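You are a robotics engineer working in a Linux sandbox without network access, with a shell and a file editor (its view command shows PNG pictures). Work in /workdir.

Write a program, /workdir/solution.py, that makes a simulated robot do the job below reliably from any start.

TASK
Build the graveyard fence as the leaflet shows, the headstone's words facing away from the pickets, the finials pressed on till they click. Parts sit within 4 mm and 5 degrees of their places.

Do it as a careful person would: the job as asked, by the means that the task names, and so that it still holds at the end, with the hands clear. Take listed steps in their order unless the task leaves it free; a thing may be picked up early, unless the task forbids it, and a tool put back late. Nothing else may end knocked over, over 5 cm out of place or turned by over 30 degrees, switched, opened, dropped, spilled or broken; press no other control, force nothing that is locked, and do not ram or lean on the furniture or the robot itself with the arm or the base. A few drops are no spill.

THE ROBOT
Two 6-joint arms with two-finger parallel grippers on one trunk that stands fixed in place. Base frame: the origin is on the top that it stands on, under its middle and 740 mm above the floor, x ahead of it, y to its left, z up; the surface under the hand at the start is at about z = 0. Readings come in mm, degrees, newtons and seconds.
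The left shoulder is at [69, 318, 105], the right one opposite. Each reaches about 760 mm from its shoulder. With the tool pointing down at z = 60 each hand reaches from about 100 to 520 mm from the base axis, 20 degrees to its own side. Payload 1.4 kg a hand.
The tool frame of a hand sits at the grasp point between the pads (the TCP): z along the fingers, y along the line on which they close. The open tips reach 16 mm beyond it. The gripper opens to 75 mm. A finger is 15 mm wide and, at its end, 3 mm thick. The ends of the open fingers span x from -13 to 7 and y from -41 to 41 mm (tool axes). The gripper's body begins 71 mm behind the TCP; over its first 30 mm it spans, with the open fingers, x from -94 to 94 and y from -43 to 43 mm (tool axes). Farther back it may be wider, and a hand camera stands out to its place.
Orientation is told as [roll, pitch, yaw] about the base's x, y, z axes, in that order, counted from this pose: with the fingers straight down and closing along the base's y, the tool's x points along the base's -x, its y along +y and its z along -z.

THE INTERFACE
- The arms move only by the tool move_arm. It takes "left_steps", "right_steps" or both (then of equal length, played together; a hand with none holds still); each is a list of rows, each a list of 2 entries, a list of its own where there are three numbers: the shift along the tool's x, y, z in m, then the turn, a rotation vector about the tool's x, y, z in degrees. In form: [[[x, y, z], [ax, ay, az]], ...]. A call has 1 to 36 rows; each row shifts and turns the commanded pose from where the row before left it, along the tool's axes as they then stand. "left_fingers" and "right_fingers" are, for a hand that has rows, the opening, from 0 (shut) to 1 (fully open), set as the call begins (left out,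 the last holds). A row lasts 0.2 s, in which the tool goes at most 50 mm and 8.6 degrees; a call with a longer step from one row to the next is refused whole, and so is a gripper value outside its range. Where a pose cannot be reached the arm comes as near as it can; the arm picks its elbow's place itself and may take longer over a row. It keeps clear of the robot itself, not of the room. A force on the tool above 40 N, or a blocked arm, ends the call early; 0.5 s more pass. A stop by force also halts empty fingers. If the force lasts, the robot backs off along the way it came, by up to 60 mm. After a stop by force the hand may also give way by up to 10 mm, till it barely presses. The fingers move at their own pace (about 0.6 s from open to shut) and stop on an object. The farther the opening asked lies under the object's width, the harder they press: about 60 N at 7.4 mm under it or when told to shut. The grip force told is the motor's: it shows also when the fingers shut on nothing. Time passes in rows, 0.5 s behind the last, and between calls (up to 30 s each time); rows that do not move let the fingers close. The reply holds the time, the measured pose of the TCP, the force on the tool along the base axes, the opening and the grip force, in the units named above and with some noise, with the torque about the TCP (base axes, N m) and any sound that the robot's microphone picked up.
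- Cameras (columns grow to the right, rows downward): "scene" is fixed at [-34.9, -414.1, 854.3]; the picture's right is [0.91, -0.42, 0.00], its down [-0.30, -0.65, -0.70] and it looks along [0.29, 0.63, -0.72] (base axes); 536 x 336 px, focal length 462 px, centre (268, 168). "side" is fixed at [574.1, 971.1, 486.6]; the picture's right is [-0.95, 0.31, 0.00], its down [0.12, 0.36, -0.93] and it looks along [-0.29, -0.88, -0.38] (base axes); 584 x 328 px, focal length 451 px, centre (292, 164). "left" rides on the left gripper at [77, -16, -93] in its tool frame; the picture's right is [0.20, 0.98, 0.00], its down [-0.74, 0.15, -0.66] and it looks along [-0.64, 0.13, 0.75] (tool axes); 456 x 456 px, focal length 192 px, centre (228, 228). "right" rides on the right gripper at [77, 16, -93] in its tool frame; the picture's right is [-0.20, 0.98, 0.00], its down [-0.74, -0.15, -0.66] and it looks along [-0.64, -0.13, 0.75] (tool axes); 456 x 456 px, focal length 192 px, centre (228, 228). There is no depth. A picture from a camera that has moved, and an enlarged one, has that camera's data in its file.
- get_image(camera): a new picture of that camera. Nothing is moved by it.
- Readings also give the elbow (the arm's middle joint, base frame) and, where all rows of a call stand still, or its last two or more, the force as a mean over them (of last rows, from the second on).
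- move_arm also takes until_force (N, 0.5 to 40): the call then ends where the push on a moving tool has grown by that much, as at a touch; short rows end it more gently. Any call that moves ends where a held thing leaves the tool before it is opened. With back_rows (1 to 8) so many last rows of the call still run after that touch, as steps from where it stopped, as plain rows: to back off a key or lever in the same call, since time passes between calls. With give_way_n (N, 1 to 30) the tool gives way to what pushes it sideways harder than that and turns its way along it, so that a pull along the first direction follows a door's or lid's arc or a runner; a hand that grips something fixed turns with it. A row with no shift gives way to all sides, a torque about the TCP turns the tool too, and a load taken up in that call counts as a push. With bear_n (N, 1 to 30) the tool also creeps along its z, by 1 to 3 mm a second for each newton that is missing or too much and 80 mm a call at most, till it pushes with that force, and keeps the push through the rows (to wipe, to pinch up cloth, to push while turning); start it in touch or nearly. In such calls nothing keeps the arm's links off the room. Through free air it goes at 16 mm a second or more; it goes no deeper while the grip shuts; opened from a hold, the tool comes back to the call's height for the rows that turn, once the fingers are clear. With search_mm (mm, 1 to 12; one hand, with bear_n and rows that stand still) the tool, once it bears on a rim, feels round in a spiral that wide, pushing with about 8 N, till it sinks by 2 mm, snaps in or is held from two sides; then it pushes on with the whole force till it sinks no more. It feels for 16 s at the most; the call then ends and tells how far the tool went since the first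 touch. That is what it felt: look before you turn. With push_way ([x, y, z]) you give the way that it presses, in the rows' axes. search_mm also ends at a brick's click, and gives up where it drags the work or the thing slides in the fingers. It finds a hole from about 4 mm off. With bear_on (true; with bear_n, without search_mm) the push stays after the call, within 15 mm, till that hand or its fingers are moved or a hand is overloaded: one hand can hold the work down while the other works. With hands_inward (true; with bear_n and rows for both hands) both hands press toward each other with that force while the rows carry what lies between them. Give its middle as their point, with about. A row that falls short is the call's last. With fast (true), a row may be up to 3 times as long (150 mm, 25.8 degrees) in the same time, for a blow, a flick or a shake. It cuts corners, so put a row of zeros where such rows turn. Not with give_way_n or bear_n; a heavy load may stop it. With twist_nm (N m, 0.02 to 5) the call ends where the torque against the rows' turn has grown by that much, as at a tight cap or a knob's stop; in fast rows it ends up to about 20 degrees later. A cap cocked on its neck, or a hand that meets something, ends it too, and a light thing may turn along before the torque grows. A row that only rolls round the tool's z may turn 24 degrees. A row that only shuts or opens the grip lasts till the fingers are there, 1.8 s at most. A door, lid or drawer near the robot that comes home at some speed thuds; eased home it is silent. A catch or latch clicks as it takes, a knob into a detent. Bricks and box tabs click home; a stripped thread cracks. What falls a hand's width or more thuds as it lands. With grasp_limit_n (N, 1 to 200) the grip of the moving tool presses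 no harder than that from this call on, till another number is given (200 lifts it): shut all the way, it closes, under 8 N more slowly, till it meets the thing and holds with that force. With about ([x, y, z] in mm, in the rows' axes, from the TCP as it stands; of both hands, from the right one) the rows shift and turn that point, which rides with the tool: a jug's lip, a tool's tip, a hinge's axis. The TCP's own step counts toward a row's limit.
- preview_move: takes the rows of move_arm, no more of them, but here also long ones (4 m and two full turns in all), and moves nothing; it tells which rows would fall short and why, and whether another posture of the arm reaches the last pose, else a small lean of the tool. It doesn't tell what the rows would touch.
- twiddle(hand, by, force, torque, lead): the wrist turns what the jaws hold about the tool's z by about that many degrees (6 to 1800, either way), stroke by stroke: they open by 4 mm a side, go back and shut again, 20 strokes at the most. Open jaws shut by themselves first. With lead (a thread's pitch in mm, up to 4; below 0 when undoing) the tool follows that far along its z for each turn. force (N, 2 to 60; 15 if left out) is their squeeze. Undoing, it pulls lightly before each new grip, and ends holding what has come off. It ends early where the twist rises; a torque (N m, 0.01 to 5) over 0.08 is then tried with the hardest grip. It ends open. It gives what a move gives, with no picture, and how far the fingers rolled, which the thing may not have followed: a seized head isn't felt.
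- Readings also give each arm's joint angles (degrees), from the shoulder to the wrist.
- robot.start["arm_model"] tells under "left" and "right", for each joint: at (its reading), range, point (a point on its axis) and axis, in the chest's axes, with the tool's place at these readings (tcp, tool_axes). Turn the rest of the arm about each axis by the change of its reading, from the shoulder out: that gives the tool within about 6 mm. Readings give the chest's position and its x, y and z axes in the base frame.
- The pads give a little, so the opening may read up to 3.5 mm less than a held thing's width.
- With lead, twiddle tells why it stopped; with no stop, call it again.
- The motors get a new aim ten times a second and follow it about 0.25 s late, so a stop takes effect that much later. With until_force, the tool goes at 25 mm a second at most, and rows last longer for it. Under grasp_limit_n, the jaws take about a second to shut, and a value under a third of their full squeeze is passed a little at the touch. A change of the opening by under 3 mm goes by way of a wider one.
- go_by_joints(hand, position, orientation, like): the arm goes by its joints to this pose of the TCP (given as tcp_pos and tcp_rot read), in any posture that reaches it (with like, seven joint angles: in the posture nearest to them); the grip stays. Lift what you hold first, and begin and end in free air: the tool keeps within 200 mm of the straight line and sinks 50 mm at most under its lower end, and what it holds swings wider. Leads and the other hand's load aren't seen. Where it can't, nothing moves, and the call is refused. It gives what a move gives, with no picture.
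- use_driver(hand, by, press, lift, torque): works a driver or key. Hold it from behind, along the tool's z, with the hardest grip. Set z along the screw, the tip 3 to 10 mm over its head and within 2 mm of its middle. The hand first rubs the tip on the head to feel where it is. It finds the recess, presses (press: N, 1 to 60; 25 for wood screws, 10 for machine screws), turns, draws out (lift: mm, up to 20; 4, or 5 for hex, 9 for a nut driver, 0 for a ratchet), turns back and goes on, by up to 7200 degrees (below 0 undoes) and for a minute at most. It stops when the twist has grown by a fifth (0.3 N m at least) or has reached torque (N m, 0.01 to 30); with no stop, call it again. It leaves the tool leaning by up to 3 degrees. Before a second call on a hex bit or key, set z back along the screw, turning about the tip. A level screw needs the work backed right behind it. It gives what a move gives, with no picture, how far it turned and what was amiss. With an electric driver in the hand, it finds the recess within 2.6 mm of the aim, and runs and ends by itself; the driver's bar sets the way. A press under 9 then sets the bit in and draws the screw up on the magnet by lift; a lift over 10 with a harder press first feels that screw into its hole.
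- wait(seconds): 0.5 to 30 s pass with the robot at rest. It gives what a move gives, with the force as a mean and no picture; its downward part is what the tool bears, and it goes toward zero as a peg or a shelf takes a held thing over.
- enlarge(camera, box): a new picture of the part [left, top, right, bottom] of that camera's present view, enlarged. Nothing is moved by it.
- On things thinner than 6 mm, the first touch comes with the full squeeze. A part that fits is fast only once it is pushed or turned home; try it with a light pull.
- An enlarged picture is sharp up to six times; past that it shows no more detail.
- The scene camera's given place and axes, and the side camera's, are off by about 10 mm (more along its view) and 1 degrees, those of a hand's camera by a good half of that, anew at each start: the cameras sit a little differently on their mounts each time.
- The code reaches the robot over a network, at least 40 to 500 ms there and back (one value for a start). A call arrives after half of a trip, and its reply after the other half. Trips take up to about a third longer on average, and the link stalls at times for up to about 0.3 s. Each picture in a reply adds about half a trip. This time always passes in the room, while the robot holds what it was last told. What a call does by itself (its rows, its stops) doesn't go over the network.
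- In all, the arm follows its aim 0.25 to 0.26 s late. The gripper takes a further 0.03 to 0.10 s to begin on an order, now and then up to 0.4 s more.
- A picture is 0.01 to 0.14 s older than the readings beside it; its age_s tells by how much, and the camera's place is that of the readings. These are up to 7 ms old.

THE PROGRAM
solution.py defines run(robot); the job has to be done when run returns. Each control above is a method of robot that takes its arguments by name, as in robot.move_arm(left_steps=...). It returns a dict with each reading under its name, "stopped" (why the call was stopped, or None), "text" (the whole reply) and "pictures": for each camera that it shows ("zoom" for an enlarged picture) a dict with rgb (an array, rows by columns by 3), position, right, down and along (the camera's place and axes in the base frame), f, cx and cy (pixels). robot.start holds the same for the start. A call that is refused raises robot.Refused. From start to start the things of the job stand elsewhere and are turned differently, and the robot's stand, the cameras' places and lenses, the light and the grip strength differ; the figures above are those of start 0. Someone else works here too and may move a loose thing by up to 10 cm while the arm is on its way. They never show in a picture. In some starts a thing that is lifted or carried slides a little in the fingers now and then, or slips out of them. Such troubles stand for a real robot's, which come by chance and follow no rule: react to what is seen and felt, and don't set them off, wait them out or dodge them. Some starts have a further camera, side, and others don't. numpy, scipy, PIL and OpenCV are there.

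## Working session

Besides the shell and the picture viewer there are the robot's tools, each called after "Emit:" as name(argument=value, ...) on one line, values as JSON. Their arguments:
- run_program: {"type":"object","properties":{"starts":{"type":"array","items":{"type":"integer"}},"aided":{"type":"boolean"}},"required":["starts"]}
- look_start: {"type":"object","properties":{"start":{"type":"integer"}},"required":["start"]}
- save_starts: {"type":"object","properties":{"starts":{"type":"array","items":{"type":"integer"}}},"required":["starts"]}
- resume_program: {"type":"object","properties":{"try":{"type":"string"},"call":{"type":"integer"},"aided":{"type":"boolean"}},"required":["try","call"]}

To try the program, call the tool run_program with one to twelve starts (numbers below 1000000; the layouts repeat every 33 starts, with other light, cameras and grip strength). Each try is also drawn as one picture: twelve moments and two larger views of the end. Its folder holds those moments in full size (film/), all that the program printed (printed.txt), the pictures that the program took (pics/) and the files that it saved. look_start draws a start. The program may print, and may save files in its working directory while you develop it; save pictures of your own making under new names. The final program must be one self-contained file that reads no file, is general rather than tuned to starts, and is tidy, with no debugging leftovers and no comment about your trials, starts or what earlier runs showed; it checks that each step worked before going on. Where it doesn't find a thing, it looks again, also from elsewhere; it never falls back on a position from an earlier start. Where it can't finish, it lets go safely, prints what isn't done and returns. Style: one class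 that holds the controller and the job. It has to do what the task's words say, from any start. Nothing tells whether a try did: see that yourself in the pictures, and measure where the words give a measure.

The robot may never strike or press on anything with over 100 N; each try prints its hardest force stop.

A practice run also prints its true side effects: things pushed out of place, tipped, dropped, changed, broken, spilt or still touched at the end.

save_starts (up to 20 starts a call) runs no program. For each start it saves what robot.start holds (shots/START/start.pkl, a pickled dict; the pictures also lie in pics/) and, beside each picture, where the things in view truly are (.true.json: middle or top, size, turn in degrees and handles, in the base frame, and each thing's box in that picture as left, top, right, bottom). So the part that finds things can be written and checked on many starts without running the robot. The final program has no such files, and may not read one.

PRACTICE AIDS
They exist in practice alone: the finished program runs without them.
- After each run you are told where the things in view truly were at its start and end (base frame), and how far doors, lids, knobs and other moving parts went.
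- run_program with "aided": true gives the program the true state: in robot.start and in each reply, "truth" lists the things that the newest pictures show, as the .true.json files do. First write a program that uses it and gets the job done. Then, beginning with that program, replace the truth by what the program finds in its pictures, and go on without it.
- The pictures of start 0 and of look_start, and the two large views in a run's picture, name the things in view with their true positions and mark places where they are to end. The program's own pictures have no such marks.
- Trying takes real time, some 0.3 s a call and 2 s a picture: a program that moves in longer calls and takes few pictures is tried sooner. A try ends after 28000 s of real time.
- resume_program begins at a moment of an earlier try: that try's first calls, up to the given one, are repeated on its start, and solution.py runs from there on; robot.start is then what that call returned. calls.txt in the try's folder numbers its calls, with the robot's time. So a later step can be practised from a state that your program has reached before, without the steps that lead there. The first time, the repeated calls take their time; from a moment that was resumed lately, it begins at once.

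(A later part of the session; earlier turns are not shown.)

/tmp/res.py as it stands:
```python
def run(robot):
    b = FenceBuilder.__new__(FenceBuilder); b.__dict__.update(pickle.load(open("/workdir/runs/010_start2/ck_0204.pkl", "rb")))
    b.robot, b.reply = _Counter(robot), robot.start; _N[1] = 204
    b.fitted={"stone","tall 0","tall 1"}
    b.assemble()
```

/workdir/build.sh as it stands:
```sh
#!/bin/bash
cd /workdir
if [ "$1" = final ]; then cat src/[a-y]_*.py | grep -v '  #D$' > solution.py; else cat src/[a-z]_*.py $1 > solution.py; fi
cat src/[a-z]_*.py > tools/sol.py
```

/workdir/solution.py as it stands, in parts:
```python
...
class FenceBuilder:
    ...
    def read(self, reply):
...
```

```bash
cd /workdir && cat src/c_find.py
```

```text
    # ------------------------------------------------------------ finding things

    def sweep(self, picture, kind, rests, cells):
        """The poses on the table, near the given cells, where a picture looks most like a shape."""
        eye, found = self.eye(picture["camera"]), []
        back = inv(eye)
        radius = np.linalg.norm(SHAPES[kind]["high"] - SHAPES[kind]["middle"])
        pitch, size = np.clip(radius / 22, 2.5, 10), np.clip(2 * radius, 50, eye[2, 3] / 4)
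        moves = lattice(*[np.arange(-size / 2, size / 2, pitch)] * 2, [0])
        shifts = np.array((moves @ eye[:3, :3]).T[:, :, None], np.float32, order="C")
        for x, y in np.unique((cells[:, :2] / size).round(), axis=0) * size:
            scale = picture["f"] / max(carry(back, [x, y, 0])[2], 50)
            blur = float(np.clip(round(pitch * scale * 0.9) / 2, 1, 4))
            for rest, period in rests:
                count = max(1, round(np.radians(period) * radius / (1.8 * pitch)))
                for heading in np.arange(count) * period / count:
                    place = shift(x, y) @ turn(2, heading) @ rest
                    if kind == "leaflet" and (place[0, 0] < 0.8 or x < 400):
                        continue
                    rows = facing(kind, carry(inv(place), eye[:3, 3]))
                    rows = rows[self.random.permutation(len(rows))[:100]]
                    points = carry(place, rows[:, POINT])
                    rows = rows[~hidden(points, eye[:3, 3], kind, place, -0.3)][:70]
                    if len(rows) < 10:
                        continue
                    points = np.array(carry(back @ place, rows[:, POINT]).T, np.float32, order="C")
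                    points = np.moveaxis(points[:, None] + shifts, 0, -1)
                    normals = trace(picture, back @ place, rows)[1]
                    scores = agreement(picture, points, normals, rows[:, TONE], blur)
                    found.append((scores.max(), shift(*moves[scores.argmax()]) @ place))
        return sorted(found, key=lambda entry: -entry[0])

    def crowded(self, kind, place, room, ignore=()):
        """Whether a shape at this pose would come nearer than room to something that stands."""
        points = carry(place, np.vstack([SHAPES[kind]["skin"], SHAPES[kind]["middle"]]))[None]
        return any(gap(points, *body)[0] < room for name, body in self.bodies().items()
                   if name not in ignore and (name in self.things or body[0] in ("mast", "shoulder")))

    def rate(self, picture, name, place):
        """How clearly a picture shows a thing near this pose, and at which pose."""
        state, before = dict(self.state), self.doubt.copy()
        self.put(name, place, self.first_doubt(name, place))
        share, count = self.fit([picture], [name]).get(name, (0, 1))
        mark, rows = 0, self.outlines(picture, [name]).get(name)
        view, place = inv(self.eye(picture["camera"])) @ self.state[name], self.state[name]
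        if rows is not None:
            match = agreement(picture, carry(view, rows[:, POINT]), trace(picture, view, rows)[1],
                              rows[:, TONE], float(np.clip(round(picture["f"] / view[2, 3]), 1, 2)))
            mark = (share + match) / 2 - 1 / np.sqrt(count)
            self.rated.append((name, round(float(mark), 2), round(float(match), 2), round(float(share), 2), int(count), *self.state[name][:2, 3].round().astype(int).tolist()))  #D
        del self.things[name]
        self.state.update(state)
        self.doubt = np.pad(before, (0, len(self.doubt) - len(before)))
        return mark, place

    @staticmethod
    def first_doubt(name, place):
        if name.startswith("leaflet"):
            return 12, 12, 4, 1, 2, 4
        return ON_TABLE if place[2, 2] > 0.99 else (4, 4, 1.5, 3, 3, 5)

    def detect(self, picture, names, cells=TABLE, fallen=False):
        """Looks in one picture for missing things, and enters those that a close-up bears out."""
        camera = picture["camera"]
        cells = cells[in_frame(picture, carry(inv(self.eye(camera)), cells), 0)]
        for kind in dict.fromkeys(name.split()[0] for name in names if name not in self.things):
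            wanted = [n for n in names if n.split()[0] == kind and n not in self.things]
            unlike = [name for name in self.things if self.things[name] != kind]
            rests = RESTS[kind] if fallen else [] if kind in LOOKALIKE else RESTS[kind][:1]
            guesses = (place for score, place in self.sweep(picture, kind, rests, cells)
                       if score > 0.25 and place[0, 3] > -65 and not self.crowded(kind, place, -4))
            guesses = list(islice(guesses, 12)) + self.sockets(kind)
            rated = [self.rate(picture, wanted[0], place) for place in guesses]
            self.note("   rated", kind, sorted([r[1:] for r in self.rated if r[1] > 0.35], key=lambda r: -r[0])[:4]); self.rated.clear()  #D
            refuted = []
            for mark, place in sorted(rated, key=lambda entry: -entry[0]):
                if (not wanted or mark < LIKELY or self.crowded(kind, place, -3, unlike)
                        or sum(np.linalg.norm(place[:3, 3] - at) < 12 for at in refuted) > 1):
                    continue
                close, bar = picture, CLEAR
                if kind in GRIPS:
                    frame = np.r_[SHAPES[kind]["skin"], lattice(*[(-40, 40)] * 2, (0, 50))]
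                    close = self.snap(camera, carry(place, frame))
                    mark, place = self.rate(close, wanted[0], place)
                if kind in LOOKALIKE:
                    bar = max(bar, self.rate(close, LOOKALIKE[kind], place)[0] + 0.08)
                if kind in GRIPS: self.note("   close", *self.rated); self.rated.clear()  #D
                if mark < bar:
                    refuted.append(place[:3, 3])
                    continue
                self.put(wanted[0], place, self.first_doubt(kind, place))
                self.fit([close], wanted[:1])
                self.note("found", wanted[0], camera, round(mark, 2), untwist(self.state[wanted[0]]))  #D
                wanted.pop(0)

    def sockets(self, kind):
        """The poses in which the block, the holder or the fence itself may keep such a part."""
        out = [self.seat(name) for name in self.seats
               if name.split()[0] == kind and name in self.last_seen and name not in self.things]
        if kind in ("tall", "short") and "block" in self.things:
            out += [self.state["block"] @ shift(x, y, 6) for x, y in SOCKETS]
        if kind == "stone" and "holder" in self.things:
            out.append(self.state["holder"] @ shift(z=6))
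        return out

    def lookout(self, cells, face=UP):
        """Joint angles from which the hand's camera sees the most of these cells, best first;
        face is the normal of the surface that they lie in."""
        foot, found = self.state[self.side, "foot"][:3, 3], []
        bodies = {name: body for name, body in self.bodies().items() if name[0] != self.side}
        for target in cells[self.random.integers(len(cells), size=160)]:
            heading = bearing(target - foot) + self.random.normal(0, 45)
            lowest = max(150, self.unknown + 30)
            tilt, height, slant = self.random.uniform((0, lowest, 5), (35, 290, 30))
            ahead = (height + 75 - target[2]) * np.tan(np.radians(tilt + slant)) - 77 - 1.3 * tilt
            joints = self.joints_for(shift(*target[:2], height) @ turn(2, heading) @ shift(-ahead)
                                     @ lean(0, tilt), 5)
            if joints is not None and len(found) < 40 and self.room(joints[None], 75, (), 63)[0] > 30:
                eye = self.frames(self.side, joints)[6] @ self.state[self.side, "mount"]
                seen = self.in_sight(self.lens[self.side], cells,
                                     {**bodies, **self.arm_bodies(self.side, joints)}, eye=eye)
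                sight = cells - eye[:3, 3]
                seen &= (np.linalg.norm(sight, axis=1) < 450) & (np.abs(unit(sight) @ face) > 0.35)
                found.append((seen.mean() - effort(joints - self.joints[self.side]) / 2000,
                              joints, seen))
        return [entry[1:] for entry in sorted(found, key=lambda entry: -entry[0]) if entry[2].any()]

    def hand_views(self, cells, count, face=UP):
        """Pictures from the hand, taken from one place after another till the cells are covered."""
        for _ in range(count):
            for joints, seen in self.lookout(cells, face)[:5] if len(cells) else ():
                if self.travel([joints], 75):
                    cells = cells[~seen]
                    yield self.snap(self.side)
                    break

    def views(self, cells, count, face=UP):
        """Pictures of these cells, each with its share of them: the fixed cameras' come first."""
        tiles = ((cells - cells.min(0)) // 340) @ [1, 10, 0]
        for camera in self.fixed:
            eye = self.eye(camera)
            for tile in np.unique(tiles):
                part = cells[(tiles == tile) & in_frame(self.lens[camera], carry(inv(eye), cells))]
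                if len(part):
                    yield self.snap(camera, np.r_[part, part + [0, 0, 70]]), part
        for picture in self.hand_views(cells, count, face):
            near = np.linalg.norm(cells - self.eye(self.side)[:3, 3], axis=1) < 520
            yield picture, cells[near]

    def search(self, names, cells=TABLE, fallen=False, count=8):
        """Looks for those of these things that are missing, till all are found."""
        views = self.views(cells, count)
        while not all(name in self.things for name in names):
            picture, part = next(views, (None, None))
            if picture is None:
                return False
            self.orient(picture)
            self.detect(picture, names, part, fallen)
        return True

    def read_words(self):
        """Turns the headstone's frame so that its words lie on the side of -x."""
        patch = lattice([7.5], span(19, 1), np.arange(28, 60))
        beside = carry(self.state["stone"], lattice((-9, 9), (-20, 20), (25, 60)))
        for picture, _ in self.views(beside, 3, self.state["stone"][:3, 0]):
            self.orient(picture)
            eye = self.eye(picture["camera"])
            sight = unit(carry(inv(self.state["stone"]), eye[:3, 3]) - [0, 0, 44])
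            points = carry(self.state["stone"], patch * [np.sign(sight[0]), 1, 1])
            others = {name: body for name, body in self.bodies().items() if name != "stone"}
            if abs(sight[0]) > 0.2 and self.in_sight(picture, points, others).all():
                pixels = project(picture, carry(inv(eye), points))
                dark, usual = np.percentile(sample(picture["layers"], pixels[None])[..., 0], (6, 70))
                self.note("words", picture["camera"], sight, round(dark / usual, 2))  #D
                if (dark < 0.86 * usual) == (sight[0] > 0):
                    self.put("stone", self.state["stone"] @ turn(2, 180), NUDGED)
                self.words_known = True
                return
        raise RuntimeError("the headstone's words can't be seen")

    def survey(self):
        """Finds the kit, and brings the cameras and the working arm into line with it."""
        for self.side in ("right", "left"):
            self.park()
        for camera in self.fixed:
            picture = self.snap(camera)
            self.orient(picture)
            self.detect(picture, LARGE)
            if camera == "scene":
                self.detect(picture, ["leaflet 0", "leaflet 1"], TABLE[TABLE[:, 1] < 560])
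        if not self.search(["base", "block"]):
            raise RuntimeError("the base or the picket block was not found")
        self.declare("base", self.state["base"], 0)  # from here on, all is told relative to it
        if not self.search(PICKETS, self.around(self.middle("block"), 70) + [0, 0, 105]):
            self.things = {name: kind for name, kind in self.things.items() if name not in PICKETS}
            raise RuntimeError("the pickets can't be told apart")
        self.unknown = 110
        self.calibrate_arm()
        self.state["right", "foot"] = self.bodies()["mast"][1] @ FOOT["right"]
        self.park()
        self.search(LARGE + FINIALS)
        if self.things.pop("filled-holder", None):
            self.put("holder", self.state["filled-holder"], ON_TABLE)
            self.put("stone", self.state["filled-holder"] @ shift(z=6), ON_TABLE)
        self.unknown = 0
        return True

    def calibrate_arm(self):
        """Looks at the base from the hand, which tells the filter the arm's errors."""
        for y in (-110, 130, 0):
            for picture in self.hand_views(self.around(carry(self.state["base"], [0, y, 0]), 130), 1):
                self.orient(picture)
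        self.calibrated.add(self.side)

    @staticmethod
    def around(point, radius):
        return TABLE[np.linalg.norm(TABLE[:, :2] - point[:2], axis=1) < radius]
```

```bash
cd /workdir && cat src/d_move.py
```

```text
    # ------------------------------------------------------------ moving

    def read(self, reply):
        side, self.reply = self.side, reply
        joints = solve_joints(side, inv(FOOT[side]) @ read_tool(reply, side))
        moved = np.abs(joints - self.joints[side])
        self.fade((side, "play"), np.exp(-moved / 2), PLAY)
        self.fade((side, "wander"), np.exp(-np.linalg.norm(moved) / 30), WANDER)
        self.joints[side], self.width[side] = joints, reply[side + "_width"]
        if any(sound in str(reply.get("heard")) for sound in ("snap", "click")):
            self.clicked.add(self.held)
        self.heard(reply)  #D

    def rows(self, path):
        steps = tool_steps(self.side, np.vstack([self.command[self.side], path]))
        return {self.side + "_steps": [[(s[:3] / 1000).tolist(), s[3:].tolist()] for s in steps]}

    def play(self, path, opening=None):
        """Commands these joint angles one after another."""
        side = self.side
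        path = np.clip(path, LOWEST, HIGHEST)
        path = divide(side, np.vstack([self.command[side], path]), 45, 8)
        fingers = {} if opening is None else {side + "_fingers": opening / 75}
        for first in range(0, len(path), 36):
            part = path[first:first + 36]
            self.read(self.robot.move_arm(**self.rows(part), **fingers))
            self.command[side] = part[-1]
            if self.reply["stopped"] or "out of reach" in self.reply["text"]:
                self.command[side] = self.joints[side]
                raise RuntimeError(self.reply["stopped"] or "a pose was out of reach")

    def glide(self, waypoints, pace=30, opening=None):
        """Moves through these readings, with the command ahead by what friction takes."""
        side, path = self.side, []
        for start, end in zip([self.joints[side]] + list(waypoints), waypoints):
            lead = FRICTION * np.clip(end - start, -1, 1) + self.trim[side]
            path += [*(divide(side, [start, end], pace, 7) + lead), end + lead]
        self.play(path, opening)

    def shake(self, joints, count=16, start=None):
        """Ends at these readings with a fading shake, so that friction leaves no error. Close to
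        the robot's own body the shake is smaller."""
        swing = np.outer(np.linspace(1.5, 0.5, count) * (-1.0) ** (np.arange(count) // 2), SHAKE)
        behind = np.outer(np.linspace(1, -1, count).clip(0), 0 if start is None else start - joints)
        for size in (1, 0.6, 0):
            path = np.vstack([joints + behind + size * swing, joints]) + self.trim[self.side]
            if self.allowed(path):
                self.play(path)
                return
        raise RuntimeError("a pose is too near the robot's own body")

    def reach(self, tool, slack=0):
        """Readings for a pose; where it is too high, the tool may lean outward by up to slack."""
        outward = turn(2, bearing(tool[:3, 3] - self.state[self.side, "foot"][:3, 3]))
        for angle in np.arange(0, slack + 1, 2):
            axes = (outward @ turn(1, -angle) @ inv(outward) @ tool)[:3, :3]
            joints = self.joints_for(pose(axes, carry(tool, [0, 0, 8])) @ shift(z=-8))
            if joints is not None:
                return joints
        return None

    def must_reach(self, tool):
        joints = self.reach(tool, 20)
        if joints is None:
            raise RuntimeError("a pose is out of reach")
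        return joints

    def miss(self, joints, points):
        """How far the farthest of these points of the tool is from where the readings put it."""
        wanted = carry(self.frames(self.side, joints)[6], points)
        return np.linalg.norm((wanted - carry(self.tool(), points)) * [1, 1, 0.6], axis=-1).max()

    def settle(self, joints, points, within):
        """Shakes the arm into these readings, and learns what it lacks to get there."""
        side = self.side
        for _ in range(3):
            if self.miss(joints, points) < within:
                break
            self.shake(joints)
            lack = np.clip(joints - self.joints[side], -0.8, 0.8)
            self.trim[side] = np.clip(self.trim[side] + 0.5 * lack, -1.5, 1.5)
            self.note("  settle", round(self.miss(joints, points), 1), (lack * 100).round(), (self.trim[side] * 100).round())  #D

    def slide(self, tool, pace=12):
        """Moves the tool straight to a pose near by."""
        here = self.tool()
        step = untwist(inv(here) @ tool)
        shares = np.linspace(0, 1, int(np.linalg.norm(step[:3]) / 30) + 2)[1:]
        self.glide([self.must_reach(here @ twist(step * share)) for share in shares], pace)

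    def raised(self, heading, radius):
        """Readings that hold the hand high, in this direction from the arm's foot."""
        return self.must_reach(FOOT[self.side] @ turn(2, heading) @ shift(radius, 0, 165) @ lean(0, 35))

    def park(self):
        """Lifts the hand and turns the arm out of the cameras' way, to its own side."""
        parked = self.raised(*PARKING[self.side])
        if not self.things or not self.travel([parked]):
            self.glide([self.raised(HAND[self.side] * self.joints[self.side][0], 320), parked])

    # ------------------------------------------------------------ keeping clear

    def room(self, joints, opening=None, ignore=(), height=None):
        """For each set of readings, how near the arm and its load come to anything. The table
        counts as TRAVEL_ROOM away at the given height, or else at the arm's travelling height."""
        side, own = self.side, self.arm_bodies(self.side, joints, opening)
        moving = [body for name, body in own.items() if name[1] != "shoulder"]
        if self.held and self.held not in ignore:
            moving.append((self.things[self.held], own[side, "palm"][1] @ self.state[self.held]))
        still = [(*body, MARGINS.get(body[0], 0)) for name, body in self.bodies().items()
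                 if name not in own and name not in ignore and name != self.held]
        believed = own[side, "palm"][1] @ inv(FOOT[side] @ chain(side, joints)[6])
        limbs = [(*own[side, kind], SELF_MARGIN) for kind in ("shoulder", "upper arm")]
        limbs += [("guard", believed @ shift(*foot[:2, 3]), 2) for foot in FOOT.values()]
        out, height = np.full(len(joints), 45.0), height or max(HEIGHT[side], self.unknown)
        for kind, places in moving:
            body = SHAPES[kind]
            far = np.linalg.norm(body["high"] - body["middle"]) + 45
            middles, skins = carry(places, body["middle"][None]), carry(places, body["skin"])
            if kind != "upper arm":
                out = np.minimum(out, skins[..., 2].min(1) * TRAVEL_ROOM / height)
            for other, place, margin in still + (limbs if kind not in LIMBS else []):
                near = gap(middles, other, place, far) < far
                if near.any():
                    place = place[near] if place.ndim == 3 else place
                    out[near] = np.minimum(out[near],
                                           gap(skins[near], other, place, 45.0 + margin) - margin)
        return out

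    def route(self, goal, opening=None):
        """Waypoints from here to these readings that keep clear of everything, or None. Where an
        end is tight, the room asked for grows with the distance from it."""
        ends = np.array([self.joints[self.side], goal])
        tight, growth = self.room(ends, opening) - 1.5, 1.0

        def free(start, end):
            path = np.linspace(start, end, int(effort(end - start) / 1.5) + 3)
            needed = (tight + growth * effort(path[:, None] - ends)).min(1).clip(max=TRAVEL_ROOM)
            return (self.room(path, opening) >= needed).all()

        if free(*ends):
            return [goal]
        lifted = (self.reach(shift(*step) @ tool, 12) for tool in self.frames(self.side, ends)[6]
                  for step in lattice(span(25, 25), span(25, 25), (30, 70)))
        lifted = [joints for joints in lifted if joints is not None]
        for spread, growth in ((10, 1.0), (20, 0.5), (35, 0.2)):
            shares = self.random.uniform(-0.3, 1.3, (80, 1)).clip(0, 1)
            nodes = ends[0] + shares * (ends[1] - ends[0]) + self.random.normal(0, spread, (80, 6))
            nodes = np.vstack([nodes.clip(LOWEST + 4, HIGHEST - 4), *lifted])
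            nodes = np.r_[ends, nodes[self.room(nodes, opening) > TRAVEL_ROOM + 10 * growth]]
            cost, checked = effort(nodes[:, None] - nodes) + 8, set()
            for _ in range(100):
                before, way = dijkstra(cost, indices=1, return_predecessors=True)[1], [0]
                while way[-1] not in (1, -9999):
                    way.append(before[way[-1]])
                if way[-1] != 1:
                    break
                for a, b in zip(way, way[1:]):
                    if (a, b) not in checked and not free(nodes[a], nodes[b]):
                        cost[a, b] = cost[b, a] = 0
                        break
                    checked.add((a, b))
                else:
                    return list(nodes[way[1:]])
        return None

    def allowed(self, path):
        """Whether the robot itself would follow these joint angles."""
        try:
            reply = self.robot.preview_move(**self.rows(np.clip(path, LOWEST, HIGHEST)))
        except self.robot.Refused:
            return False
        if "fall short" in reply["text"]: self.note("  preview", len(path), reply["text"][27:170])  #D
        return "fall short" not in reply["text"]

    def travel(self, column, opening=None):
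        """Goes to the first of these readings, if there is a way and the rest are in reach too."""
        waypoints = self.route(column[0], opening)
        self.note("  travel", column[0], waypoints and len(waypoints))  #D
        if waypoints is None:
            return False
        path = np.vstack([self.command[self.side], *waypoints, *column[1:]])
        pace = effort(np.diff(path, axis=0)).sum() / (34 - len(path)) + 1e-6
        if not self.allowed(np.concatenate([np.linspace(a, b, int(effort(b - a) / pace) + 2)[1:]
                                            for a, b in zip(path, path[1:])])):
            return False
        self.glide(waypoints, opening=opening)
        return True

    def approaches(self, name, place, grip, rise, opening):
        """The ways straight down to a part at this place, held by this grip, best first. Each has
        a score, the part's turn about its own axis, and the readings from top to bottom. Less is
        asked once the part is in the hand."""
        found, scene = [], self.eye("scene")[:3, 3]
        slacks, least = ((2, 4, 8, 16), 0) if self.held else ((0, 2, 4, 12), 2)
        for spin in turn(2, np.arange(0, 360, SYMMETRY[self.things[name]])):
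            tool, column = place @ spin @ grip, []
            for share, slack in zip((0, 0.35, 0.7, 1), slacks):
                joints = self.reach(shift(z=share * rise) @ tool, slack)
                if joints is None:
                    break
                column.insert(0, joints)
            else:
                spare = np.minimum(joints - LOWEST, HIGHEST - joints)
                leaning = np.linalg.norm(untwist(inv(tool) @ self.frames(self.side, joints)[6])[3:])
                cost = ((25 - spare).clip(0).sum() / 6 + leaning / 3 + abs(joints[4] - 90) / 20
                        + abs(joints[5]) / 60 - 3 * unit(scene - tool[:3, 3]) @ tool[:3, 2])
                found.append((cost, spin, column))
        if not found:
            return []
        joints = np.concatenate([column for _, _, column in found])
        rooms = self.room(joints, opening, (name,), 4).reshape(len(found), -1).min(1)
        found = [(min(room, 14) + min(room - 7, 0) - cost, spin, column)
                 for room, (cost, spin, column) in zip(rooms, found) if room > least]
        return sorted(found, key=lambda entry: -entry[0])
```

```bash
cd /workdir && sed -n 1,330p src/e_job.py
```

```text
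    # ------------------------------------------------------------ handling one part

    def look(self, around=None):
        """Takes in a picture from the hand and, if points are given, close-ups of them."""
        pictures = [self.snap(self.side)]
        marks = self.orient(pictures[0])
        if around is not None:
            pictures += [self.snap(camera, around, 14) for camera in self.fixed
                         if self.shows(camera, around)]
        if self.held:
            self.loosen(self.held, IN_HAND)
        if self.held or len(pictures) > 1:
            marks = self.absorb(pictures)
        if self.held and marks.get(self.held, (1, 0))[0] < 0.8:
            self.loosen(self.held, SLIPPED)
            steps = lattice(span(10, 1), [0], span(10, 1), [0], span(16, 1), [0])
            seed = self.align(pictures, [self.held], self.tool() @ shift(z=5), steps)
            marks.update(self.absorb(pictures, [self.held], seed))
            if marks[self.held][0] < 0.45 and marks[self.held][1] > 60:
                raise RuntimeError(f"{self.held} has shifted in the hand")
        return marks

    def shows(self, camera, points):
        large = {name: body for name, body in self.bodies().items() if body[0] not in GRIPS}
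        return self.in_sight(self.lens[camera], points, large).mean() > 0.25

    def confirm(self, names, closely=False):
        """Looks at these parts, and forgets the place of each that is not there."""
        for name in names:
            self.loosen(name, NUDGED)
        marks = self.look(np.concatenate([self.skin(name) for name in names]) if closely else None)
        gone = [name for name, (share, count) in marks.items()
                if name in names and share < 0.55 and count > 25]
        for name in gone:
            self.forget(name)
        if gone:
            raise RuntimeError(f"{gone[0]} is not where it was")

    def forget(self, name):
        self.last_seen[name] = self.middle(name)
        del self.things[name]
        self.held = None if self.held == name else self.held
        self.words_known &= name != "stone"

    def locate(self, name):
        """Finds a missing part: first near where it was seen last, then on the whole table."""
        near = self.around(self.last_seen[name], 160) if name in self.last_seen else ()
        if not (len(near) and self.search([name], near, True, 3)
                or self.search([name], fallen=True)):
            raise RuntimeError(f"{name} was not found")
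        if name == "stone" and not self.words_known:
            self.read_words()

    def seat(self, name):
        """Where a part belongs."""
        owner, offset = self.seats[name]
        return self.state[owner] @ offset

    def offset(self, name, seat):
        """How far a part is from a seat: sideways and upward at its foot, and by what angle."""
        off = inv(seat) @ self.place(name)
        spins = turn(2, np.arange(0, 360, SYMMETRY[self.things[name]]))
        angle = (np.degrees(np.arccos(min(off[2, 2], 1))) if len(spins) > 2
                 else np.linalg.norm(untwist(off @ spins)[:, 3:], axis=1).min())
        return np.hypot(*off[:2, 3]), off[2, 3], angle

    def in_place(self, name):
        aside, above, angle = self.offset(name, self.seat(name))
        self.note(" OFFSET", name, np.array([aside, above, angle]), name in self.clicked)  #D
        return (aside < 3 and abs(above) < 2.2 and angle < 4
                and (name not in FINIALS or name in self.clicked))

    def plans(self, name, seat, entry):
        """The ways to take a part that also let it be set down at a seat, best first. Each has
        a score, a grip and the readings on the way down to the part."""
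        found = []
        for grip in sorted(GRIPS[self.things[name]], key=lambda grip: grip["cost"]):
            if found and grip["cost"] > 23 - max(plan[0] for plan in found):
                break
            takes = self.approaches(name, self.state[name], grip["pose"] @ grip["cant"], RISE,
                                    grip["opening"])
            gives = takes and self.approaches(name, seat, grip["pose"], entry + HOVER,
                                              grip["width"] + RELEASE)
            if gives:
                found += [(score + gives[0][0] - grip["cost"], dict(grip, pose=spin @ grip["pose"]),
                           column) for score, spin, column in takes[:4]]
        return sorted(found, key=lambda plan: -plan[0])

    def take(self, name, plans):
        """Grips a part, looking at it on the way down."""
        self.note(" plans", name, [(round(float(p[0])), round(p[1]["cost"], 1)) for p in plans[:4]])  #D
        grip = next((grip for _, grip, column in plans[:14]
                     if self.travel(column, grip["opening"])), None)
        if grip is None:
            raise RuntimeError(f"{name} can't be reached")

        def over(height):
            return shift(z=height) @ self.state[name] @ grip["pose"] @ grip["cant"]

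        pads = lattice([0], (-15, 15), [8])
        self.confirm([name], True)
        self.slide(over(22))
        self.settle(self.must_reach(over(22)), pads, (grip["opening"] - grip["width"]) / 4)
        self.shake(self.must_reach(over(0)), 18, self.joints[self.side])
        self.confirm([name])
        self.settle(self.must_reach(over(0)), pads, 1.8)
        self.note(" grasp", name, untwist(self.state[name]), "err", untwist(inv(over(0)) @ self.tool()), self.joints[self.side])  #D
        off = carry(inv(self.tool()) @ over(0), [0, 0, 0])
        self.play([self.command[self.side]] * 3, 0)
        self.held, self.grip = name, grip
        self.put(name, shift(off[0], 0, off[2]) @ inv(grip["pose"]), (2, 0.4, 2, 1.5, 2, 1.5))
        self.check_grip()

    def gripping(self):
        return -4.5 < self.width[self.side] - self.grip["width"] < 3

    def check_grip(self):
        if not self.gripping():
            raise RuntimeError(f"{self.held} is not held well")

    def lift(self):
        self.shake(self.must_reach(shift(z=14) @ self.tool()), 6, self.joints[self.side])
        self.slide(shift(z=RISE - 12) @ self.tool(), 16)
        self.check_grip()
        self.look(self.skin(self.held))
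        self.note(" inhand", untwist(self.state[self.held] @ self.grip["pose"]), self.width[self.side])  #D

    def deliveries(self, seat, entry):
        return self.approaches(self.held, seat, inv(self.state[self.held]), entry + HOVER,
                               self.grip["width"] + RELEASE)

    def bring(self, seat, entry):
        """Carries the held part to above a seat. Tells its turn about its own axis there."""
        for _, spin, column in self.deliveries(seat, entry)[:10]:
            if self.travel(column):
                self.check_grip()
                self.look()
                return spin
        raise RuntimeError(f"there is no way to set {self.held} down")

    def line_up(self, seat, height):
        """Holds the part's foot right over a seat; seat() tells where that is now thought to be."""
        name = self.held
        skin = SHAPES[self.things[name]]["skin"]
        foot = skin[(carry(seat(), skin)[:, 2] < seat()[2, 3] + 5) & (np.abs(skin[:, 1]) < 50)]
        for round_ in range(4):
            tool = shift(z=height) @ seat() @ inv(self.state[name])
            joints, points = self.must_reach(tool), carry(self.state[name], foot)
            miss = self.miss(joints, points)
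            self.note("  line", round(miss, 1), untwist(inv(seat()) @ self.place(name)), "inhand", untwist(self.state[name] @ self.grip["pose"]))  #D
            if round_ and miss < 2:
                return
            if miss > 8:
                self.shake(joints, 18, self.joints[self.side])
            self.settle(joints, points, 1.7)
            self.check_grip()
            self.look(np.r_[self.skin(name), carry(seat(), foot) + [0, 0, height - 20]])

    def lower(self, seat, height, count):
        """Works the held part down toward this height over its seat. Tells how high it is left."""
        side, tool = self.side, shift(z=height) @ seat @ inv(self.state[self.held])
        self.shake(self.must_reach(tool), count, self.command[side] - self.trim[side])
        self.note("  lower", height, untwist(inv(seat) @ self.place(self.held)), self.reply[side + "_wrist_force"], self.width[side])  #D
        self.check_grip()
        return self.offset(self.held, seat)[1]

    def press(self, seat):
        """Pushes the held part straight down, harder each time, till it is home."""
        name, side = self.held, self.side
        joints = self.must_reach(seat @ inv(self.state[name]))
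        frames = chain(side, joints)
        axes, points = joint_lines(side, frames)
        give = np.degrees(np.cross(axes, points - carry(frames[6], [0, 0, 8]))[:, 2] / STIFFNESS)
        for force in (6, 10, 15, 20) if name in FINIALS else (5,):
            if name in self.clicked or name not in FINIALS and self.offset(name, seat)[1] < 1:
                return
            if not self.allowed([joints + give * (force + 2) / 1000]):
                return
            self.shake(joints + give * force / 1000, 10, self.command[side] - self.trim[side])
            self.note("  press", force, untwist(inv(seat) @ self.place(name)), self.reply[side + "_wrist_force"], self.width[side])  #D

    def enter(self, name):
        """Brings the held part to its seat and starts it in."""
        entry = ENTRY[self.things[name]]
        spin = self.bring(self.seat(name), entry)

        def seat():
            return self.seat(name) @ spin

        for _ in range(4):
            self.line_up(seat, entry + 5)
            if self.lower(seat(), entry - 11, 16) < entry - 5 and self.offset(name, seat())[0] < 6:
                return
            self.slide(shift(z=entry + 8 - self.offset(name, seat())[1]) @ self.tool())
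            self.look()
        raise RuntimeError(f"{name} does not go in")

    def push_home(self, name):
        """Takes a part that has been started in all the way down, and lets it go."""
        seat, spins = self.seat(name), turn(2, np.arange(0, 360, SYMMETRY[self.things[name]]))
        spins = turn(2, np.arange(360)) if len(spins) > 2 else spins
        seat = max(seat @ spins, key=lambda place: place[:3, 0] @ self.place(name)[:3, 0])
        if self.offset(name, seat)[1] > 36:
            self.lower(seat, 26, 20)
        if self.lower(seat, -4, 14) > 8:
            self.lower(seat, -4, 14)
        self.press(seat)
        self.let_go(ENTRY[self.things[name]] + HOVER)

    def let_go(self, rise=RISE):
        """Takes the push off, opens the fingers, lifts the hand and looks at the part."""
        name, side = self.held, self.side
        self.play(np.linspace(self.command[side], self.joints[side] + self.trim[side], 3)[1:])
        place = self.place(name)
        self.play([self.command[side]] * 2, min(self.width[side] + RELEASE, 75))
        self.held = None
        self.put(name, place, (1.5, 1.5, 3, 1.5, 1.5, 1.5))
        self.slide(shift(z=max(rise, RISE)) @ self.tool(), 16)
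        self.confirm([name], True)

    # ------------------------------------------------------------ parts that lie badly

    def foresee(self, name, place):
        """The score with which a part that lies at this place can be fitted in its turn."""
        kept = dict(self.state), self.side, self.held
        for other in list(self.seats)[:list(self.seats).index(name)]:
            self.state[other] = self.seat(other)
        self.state[name], self.side, self.held = place, "left", None
        plans = self.plans(name, self.seat(name), ENTRY[self.things[name]])
        self.state, self.side, self.held = kept
        return plans[0][0] if plans else -np.inf

    def free_places(self, name):
        """Poses in which a part can rest on the bare table beside the base, the nearest first."""
        kind, cells = self.things[name], self.around(self.state["base"][:3, 3], 230)[::3]
        cells = cells[np.linalg.norm(cells - self.state["left", "foot"][:3, 3], axis=1) > 210]
        for cell in sorted(cells, key=lambda cell: np.linalg.norm(cell - self.middle(name))):
            for rest, period in RESTS[kind][:1 if kind == "rail" else 2]:
                for heading in self.random.permutation(12)[:3] * 30 if period else [0]:
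                    place = shift(*cell[:2]) @ turn(2, heading) @ rest
                    if not self.crowded(kind, place, 32, (name,)):
                        yield place

    def best_place(self, name, drop=0):
        """A score and a free place to which the hand can move a part, to be fitted from there."""
        options, easy = [], 0
        if self.held or self.plans(name, self.state[name], 20):
            for place in islice(self.free_places(name), 70):
                above = shift(z=drop) @ place
                ways = self.deliveries(above, 20) if self.held else self.plans(name, above, 20)
                if ways:
                    lack = np.clip(EASY[self.things[name]] - self.foresee(name, place), 0, 50)
                    options.append((ways[0][0] - lack, above))
                    easy += lack == 0
                if easy == 2:
                    break
        return max(options, key=lambda option: option[0], default=(-np.inf, None))

    def set_down(self, place):
        place = place @ self.bring(place, 20)
        self.line_up(lambda: place, 7)
        self.lower(place, -2, 14)
        self.let_go()

    def relocate(self, name, least=-np.inf):
        """Moves a part to a free place, if a hand can do that with more than the least score."""
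        kept, choice = (dict(self.joints), self.side), None
        for self.side in HAND:
            self.joints[self.side] = self.raised(*PARKING[self.side])
        for self.side, cost in (("left", 0), ("right", 10)):
            cost += 6 * self.misses[name, self.side]
            if least < 18 - cost:
                score, place = self.best_place(name)
                if score - cost > least:
                    least, choice = score - cost, (self.side, place)
        self.joints, self.side = kept
        if least == -np.inf:
            raise RuntimeError(f"no hand can get at {name}")
        if choice:
            side, place = choice
            self.note(" RELOCATE", name, side, round(least), untwist(place))  #D
            self.misses[name, side] += 1
            self.change_hand(side)
            self.take(name, self.plans(name, place, 20))
            self.lift()
            self.set_down(place)
            self.change_hand("left")

    def change_hand(self, side):
        if side != self.side:
            self.park()
            self.side = side
        if side not in self.calibrated:
            self.calibrate_arm()

    def back_off(self):
        """After a mishap: brings the command back to where the arm is, and gets clear."""
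        side, reply = self.side, self.reply
        if self.held and not self.gripping():
            self.forget(self.held)
        with suppress(self.robot.Refused):
            joints = solve_joints(side, inv(FOOT[side]) @ read_tool(reply, side))
            self.read(self.robot.go_by_joints(
                hand=side, position=reply[side + "_tcp_pos"], orientation=reply[side + "_tcp_rot"],
                like=reply[side + "_joint angles"]))
            self.command[side] = joints
        with suppress(RuntimeError, self.robot.Refused):
            if not self.held:
                self.play([self.command[side]] * 2, min(self.width[side] + RELEASE, 75))
            raised = self.must_reach(shift(z=40) @ self.tool())
            here, there = self.room(np.array([self.joints[side], raised]))
            if here < min(there + 2, TRAVEL_ROOM - 4):
                self.slide(shift(z=40) @ self.tool())

    # ------------------------------------------------------------ the job

    def attempt(self, step, *args):
        """Runs a step and tells what it returns; after a mishap, gets clear and tells None."""
        try:
            return step(*args)
        except (RuntimeError, self.robot.Refused) as mishap:
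            print(f"Setback: {mishap}")
            self.note("MISHAP", mishap, self.width[self.side], self.tool()[:3, 3])  #D
            self.back_off()
            self.checkpoint("")  #D
            return None

    def insist(self, step, *args):
        return any(self.attempt(step, *args) for _ in range(3))
```

```bash
cd /workdir && sed -n '331,$p' src/e_job.py; cat src/z_debug.py
```

```text
    def empty_hand(self):
        """Puts down what a failed attempt has left in the hand."""
        for drop in (0, 20):
            place = self.best_place(self.held, drop)[1] if self.held else None
            if place is not None:
                self.set_down(place)
        if self.held:
            raise RuntimeError(f"there is no place to put {self.held} down")
        self.change_hand("left")
        return True

    def make_handy(self, name):
        """Moves a loose part in good time if it would be out of reach in its turn."""
        self.empty_hand()
        self.locate(name)
        score = self.foresee(name, self.state[name])
        self.note(" foresee", name, round(score, 1))  #D
        if score < EASY[self.things[name]] - 7:
            self.relocate(name, score + 4)
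        return True

    def fit_part(self, name, afresh):
        """One try at putting a part in its place. Tells whether it is there."""
        if self.held != name or self.side != "left" or afresh:
            self.empty_hand()
            self.locate(name)
            if self.in_place(name):
                return True
            plans = self.plans(name, self.seat(name), ENTRY[self.things[name]])
            if not plans and not self.started(name):
                self.inspect([name])
                self.relocate(name)
                return False
            self.take(name, plans)
            if not self.started(name):
                self.lift()
        if not self.started(name):
            self.enter(name)
        self.push_home(name)
        return self.in_place(name)

    def started(self, name):
        aside, above, angle = self.offset(name, self.seat(name))
        return aside < 5 and above < ENTRY[self.things[name]] - 5 and angle < 10

    def read_leaflet(self):
        """Gives each part its seat, in the leaflet's order: name -> (what it sits on, where)."""
        self.seats["stone"] = "base", shift(-40, 0, 12)
        base, foot = self.state["base"], FOOT["left"][:3, 3]
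        for names, holes in ((PICKETS[:2], HOLES[1:3]), (PICKETS[2:], HOLES[::3])):
            names = sorted(names, key=lambda name: name in self.things
                           and np.linalg.norm(self.middle(name) - base[:3, 3]))
            holes = sorted(holes, key=lambda y: -np.linalg.norm(carry(base, [0, y, 0]) - foot))
            self.seats.update({name: ("base", shift(0, y, 12)) for name, y in zip(names, holes)})
        pickets = list(self.seats)[1:]
        self.seats["rail"] = "base", shift(z=110)
        for name, picket in zip(FINIALS, pickets[2:] + pickets[:2]):
            top = SHAPES[picket.split()[0]]["high"][2]
            self.seats[name] = picket, shift(z=top - ENTRY["finial"])

    def inspect(self, names):
        """Looks at these parts from the hand and with the fixed cameras."""
        cells = np.concatenate([self.skin(name)[::10] for name in names])
        for _ in self.hand_views(cells, 1):
            self.confirm(names, True)
        return True

    def assemble(self):
        """Fits the parts in their order. Only a finial may be passed over."""
        for name in self.seats:
            self.note("=====", name); self.checkpoint(name)  #D
            done = any(self.attempt(self.fit_part, name, k % 3 == 2) for k in range(8))
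            if not done and name not in FINIALS:
                return

    def undone(self):
        """The parts that are not in their places."""
        return [name for name in PARTS
                if not (name in self.seats and name in self.things and self.in_place(name))]

    def build(self):
        for side in HAND:
            self.calibrate_mount(self.lens[side])
        if self.insist(self.survey):
            self.read_leaflet()
            self.checkpoint("")  #D
            self.work()
        self.insist(self.empty_hand)
        self.attempt(self.park)
        undone = self.undone()
        print("Not done: " + ", ".join(undone) if undone else "The fence is built.")
        self.note("END", undone)  #D

    def work(self):
        for name in FINIALS + ["rail"]:
            self.insist(self.make_handy, name)
        for _ in range(2):
            self.assemble()
            fitted = sorted(set(PARTS) - set(self.undone()))
            if fitted and self.insist(self.empty_hand):
                self.attempt(self.inspect, fitted)
            if not self.undone():
                return


def run(robot):
    FenceBuilder(robot).build()


import pickle, time, builtins, os
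np.set_printoptions(precision=1, suppress=True, linewidth=220)
_LOG = open("dbg.txt", "w"); _T0 = time.time(); _N = [0, 0]
def _note(self, *a):
    builtins.print(f"[{_N[1]} {self.reply['time']:.0f}s {time.time()-_T0:.0f}r]", *a, file=_LOG, flush=True)
def _draw(self, p, scale=2):
    im = cv2.resize(p["rgb"], None, fx=scale, fy=scale, interpolation=cv2.INTER_CUBIC)
    B = self.bodies(); names = [n for n in B if len(SHAPES[B[n][0]]["edges"])]
    for n, rows in self.outlines(p, names).items():
        for u in trace(p, inv(self.eye(p["camera"])) @ B[n][1], rows)[0]:
            x, y = np.floor((u + .5) * scale - .5).astype(int); im[y:y+2, x:x+2] = (0, 255, 0)
    return im
def _show(self, pictures, marks):
    os.makedirs("ov", exist_ok=True); ids = []
    for p in pictures:
        _N[0] += 1; ids.append(_N[0])
        cv2.imwrite(f"ov/{_N[0]:03d}.jpg", _draw(self, p)[..., ::-1], [1, 88])
    self.note("  look", ids, [p["camera"] for p in pictures], " ".join(f"{n if isinstance(n,str) else n[1]}:{s:.2f}/{c}".replace(" ", "") for n, (s, c) in marks.items()))
FenceBuilder.note = _note; FenceBuilder.show = _show; FenceBuilder.draw = _draw; FenceBuilder.rated = []
def _heard(self, reply):
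    known = ("time", "left", "right", "chest", "text", "pictures", "truth")
    extra = {k: v for k, v in reply.items() if not k.startswith(known) and v}
    if extra: self.note("  !!", extra)
FenceBuilder.heard = _heard
class _Counter:
    def __init__(s, r): s._r = r
    def __getattr__(s, n):
        f = getattr(s._r, n)
        if n in ("start", "Refused"): return f
        def g(**k):
            _N[1] += 1
            return f(**k)
        return g
_init = FenceBuilder.__init__
def _init2(self, robot): _init(self, robot); self.robot = _Counter(robot)
FenceBuilder.__init__ = _init2
def _checkpoint(self, name):
    pickle.dump({k: v if k != "lens" else {c: {a: b for a, b in p.items() if a in ("f", "cx", "cy", "size", "camera")} for c, p in v.items()} for k, v in self.__dict__.items() if k not in ("robot", "reply")}, open(f"ck_{_N[1]:04d}.pkl", "wb"))
FenceBuilder.checkpoint = _checkpoint
```

```bash
cd /workdir && ./build.sh && cat tools/sum.sh tools/lg.sh tools/resume.sh && python3 -c "import ast;ast.parse(open('solution.py').read())" && nproc && free -g
```

```text
#!/bin/bash
for d in /workdir/runs/$1*; do n=$(basename $d); echo "## $n $(tail -1 $d/dbg.txt | cut -d']' -f1) ok: $(grep -c OFFSET $d/dbg.txt)"; sed -E 's/ +/ /g; s/\[ /[/g; s/ \]/]/g; s/\. / /g; s/\.\]/]/g; s/^\[([0-9]+) [0-9]+s [0-9]+r\]/\1/' $d/dbg.txt | grep -E "MISHAP|RELOCATE|!!|END|SLID" | grep -v "{'heard': 'snap'}" | cut -c1-${2:-170} | head -${3:-14}; done
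#!/bin/bash
# compact log: lg.sh run [from-pattern]
sed -E 's/ +/ /g; s/\[ /[/g; s/ \]/]/g; s/\. / /g; s/\.\]/]/g; s/^\[([0-9]+) [0-9]+s [0-9]+r\]/\1/' /workdir/runs/$1*/dbg.txt | sed -n "/${2:-.}/,\$p"
#!/bin/bash
# resume.sh run call [python statement]
f=$(ls /workdir/runs/$1*/ck_$(printf %04d $2).pkl)
cat > /tmp/res.py <<EOT
def run(robot):
    b = FenceBuilder.__new__(FenceBuilder); b.__dict__.update(pickle.load(open("$f", "rb")))
    b.robot, b.reply = _Counter(robot), robot.start; _N[1] = $2
    $3
    b.work(); b.park(); b.note("END", b.undone())
EOT
/workdir/build.sh /tmp/res.py
2
               total        used        free      shared  buff/cache   available
Mem:               3           0           3           0           0           3
Swap:              0           0           0
```

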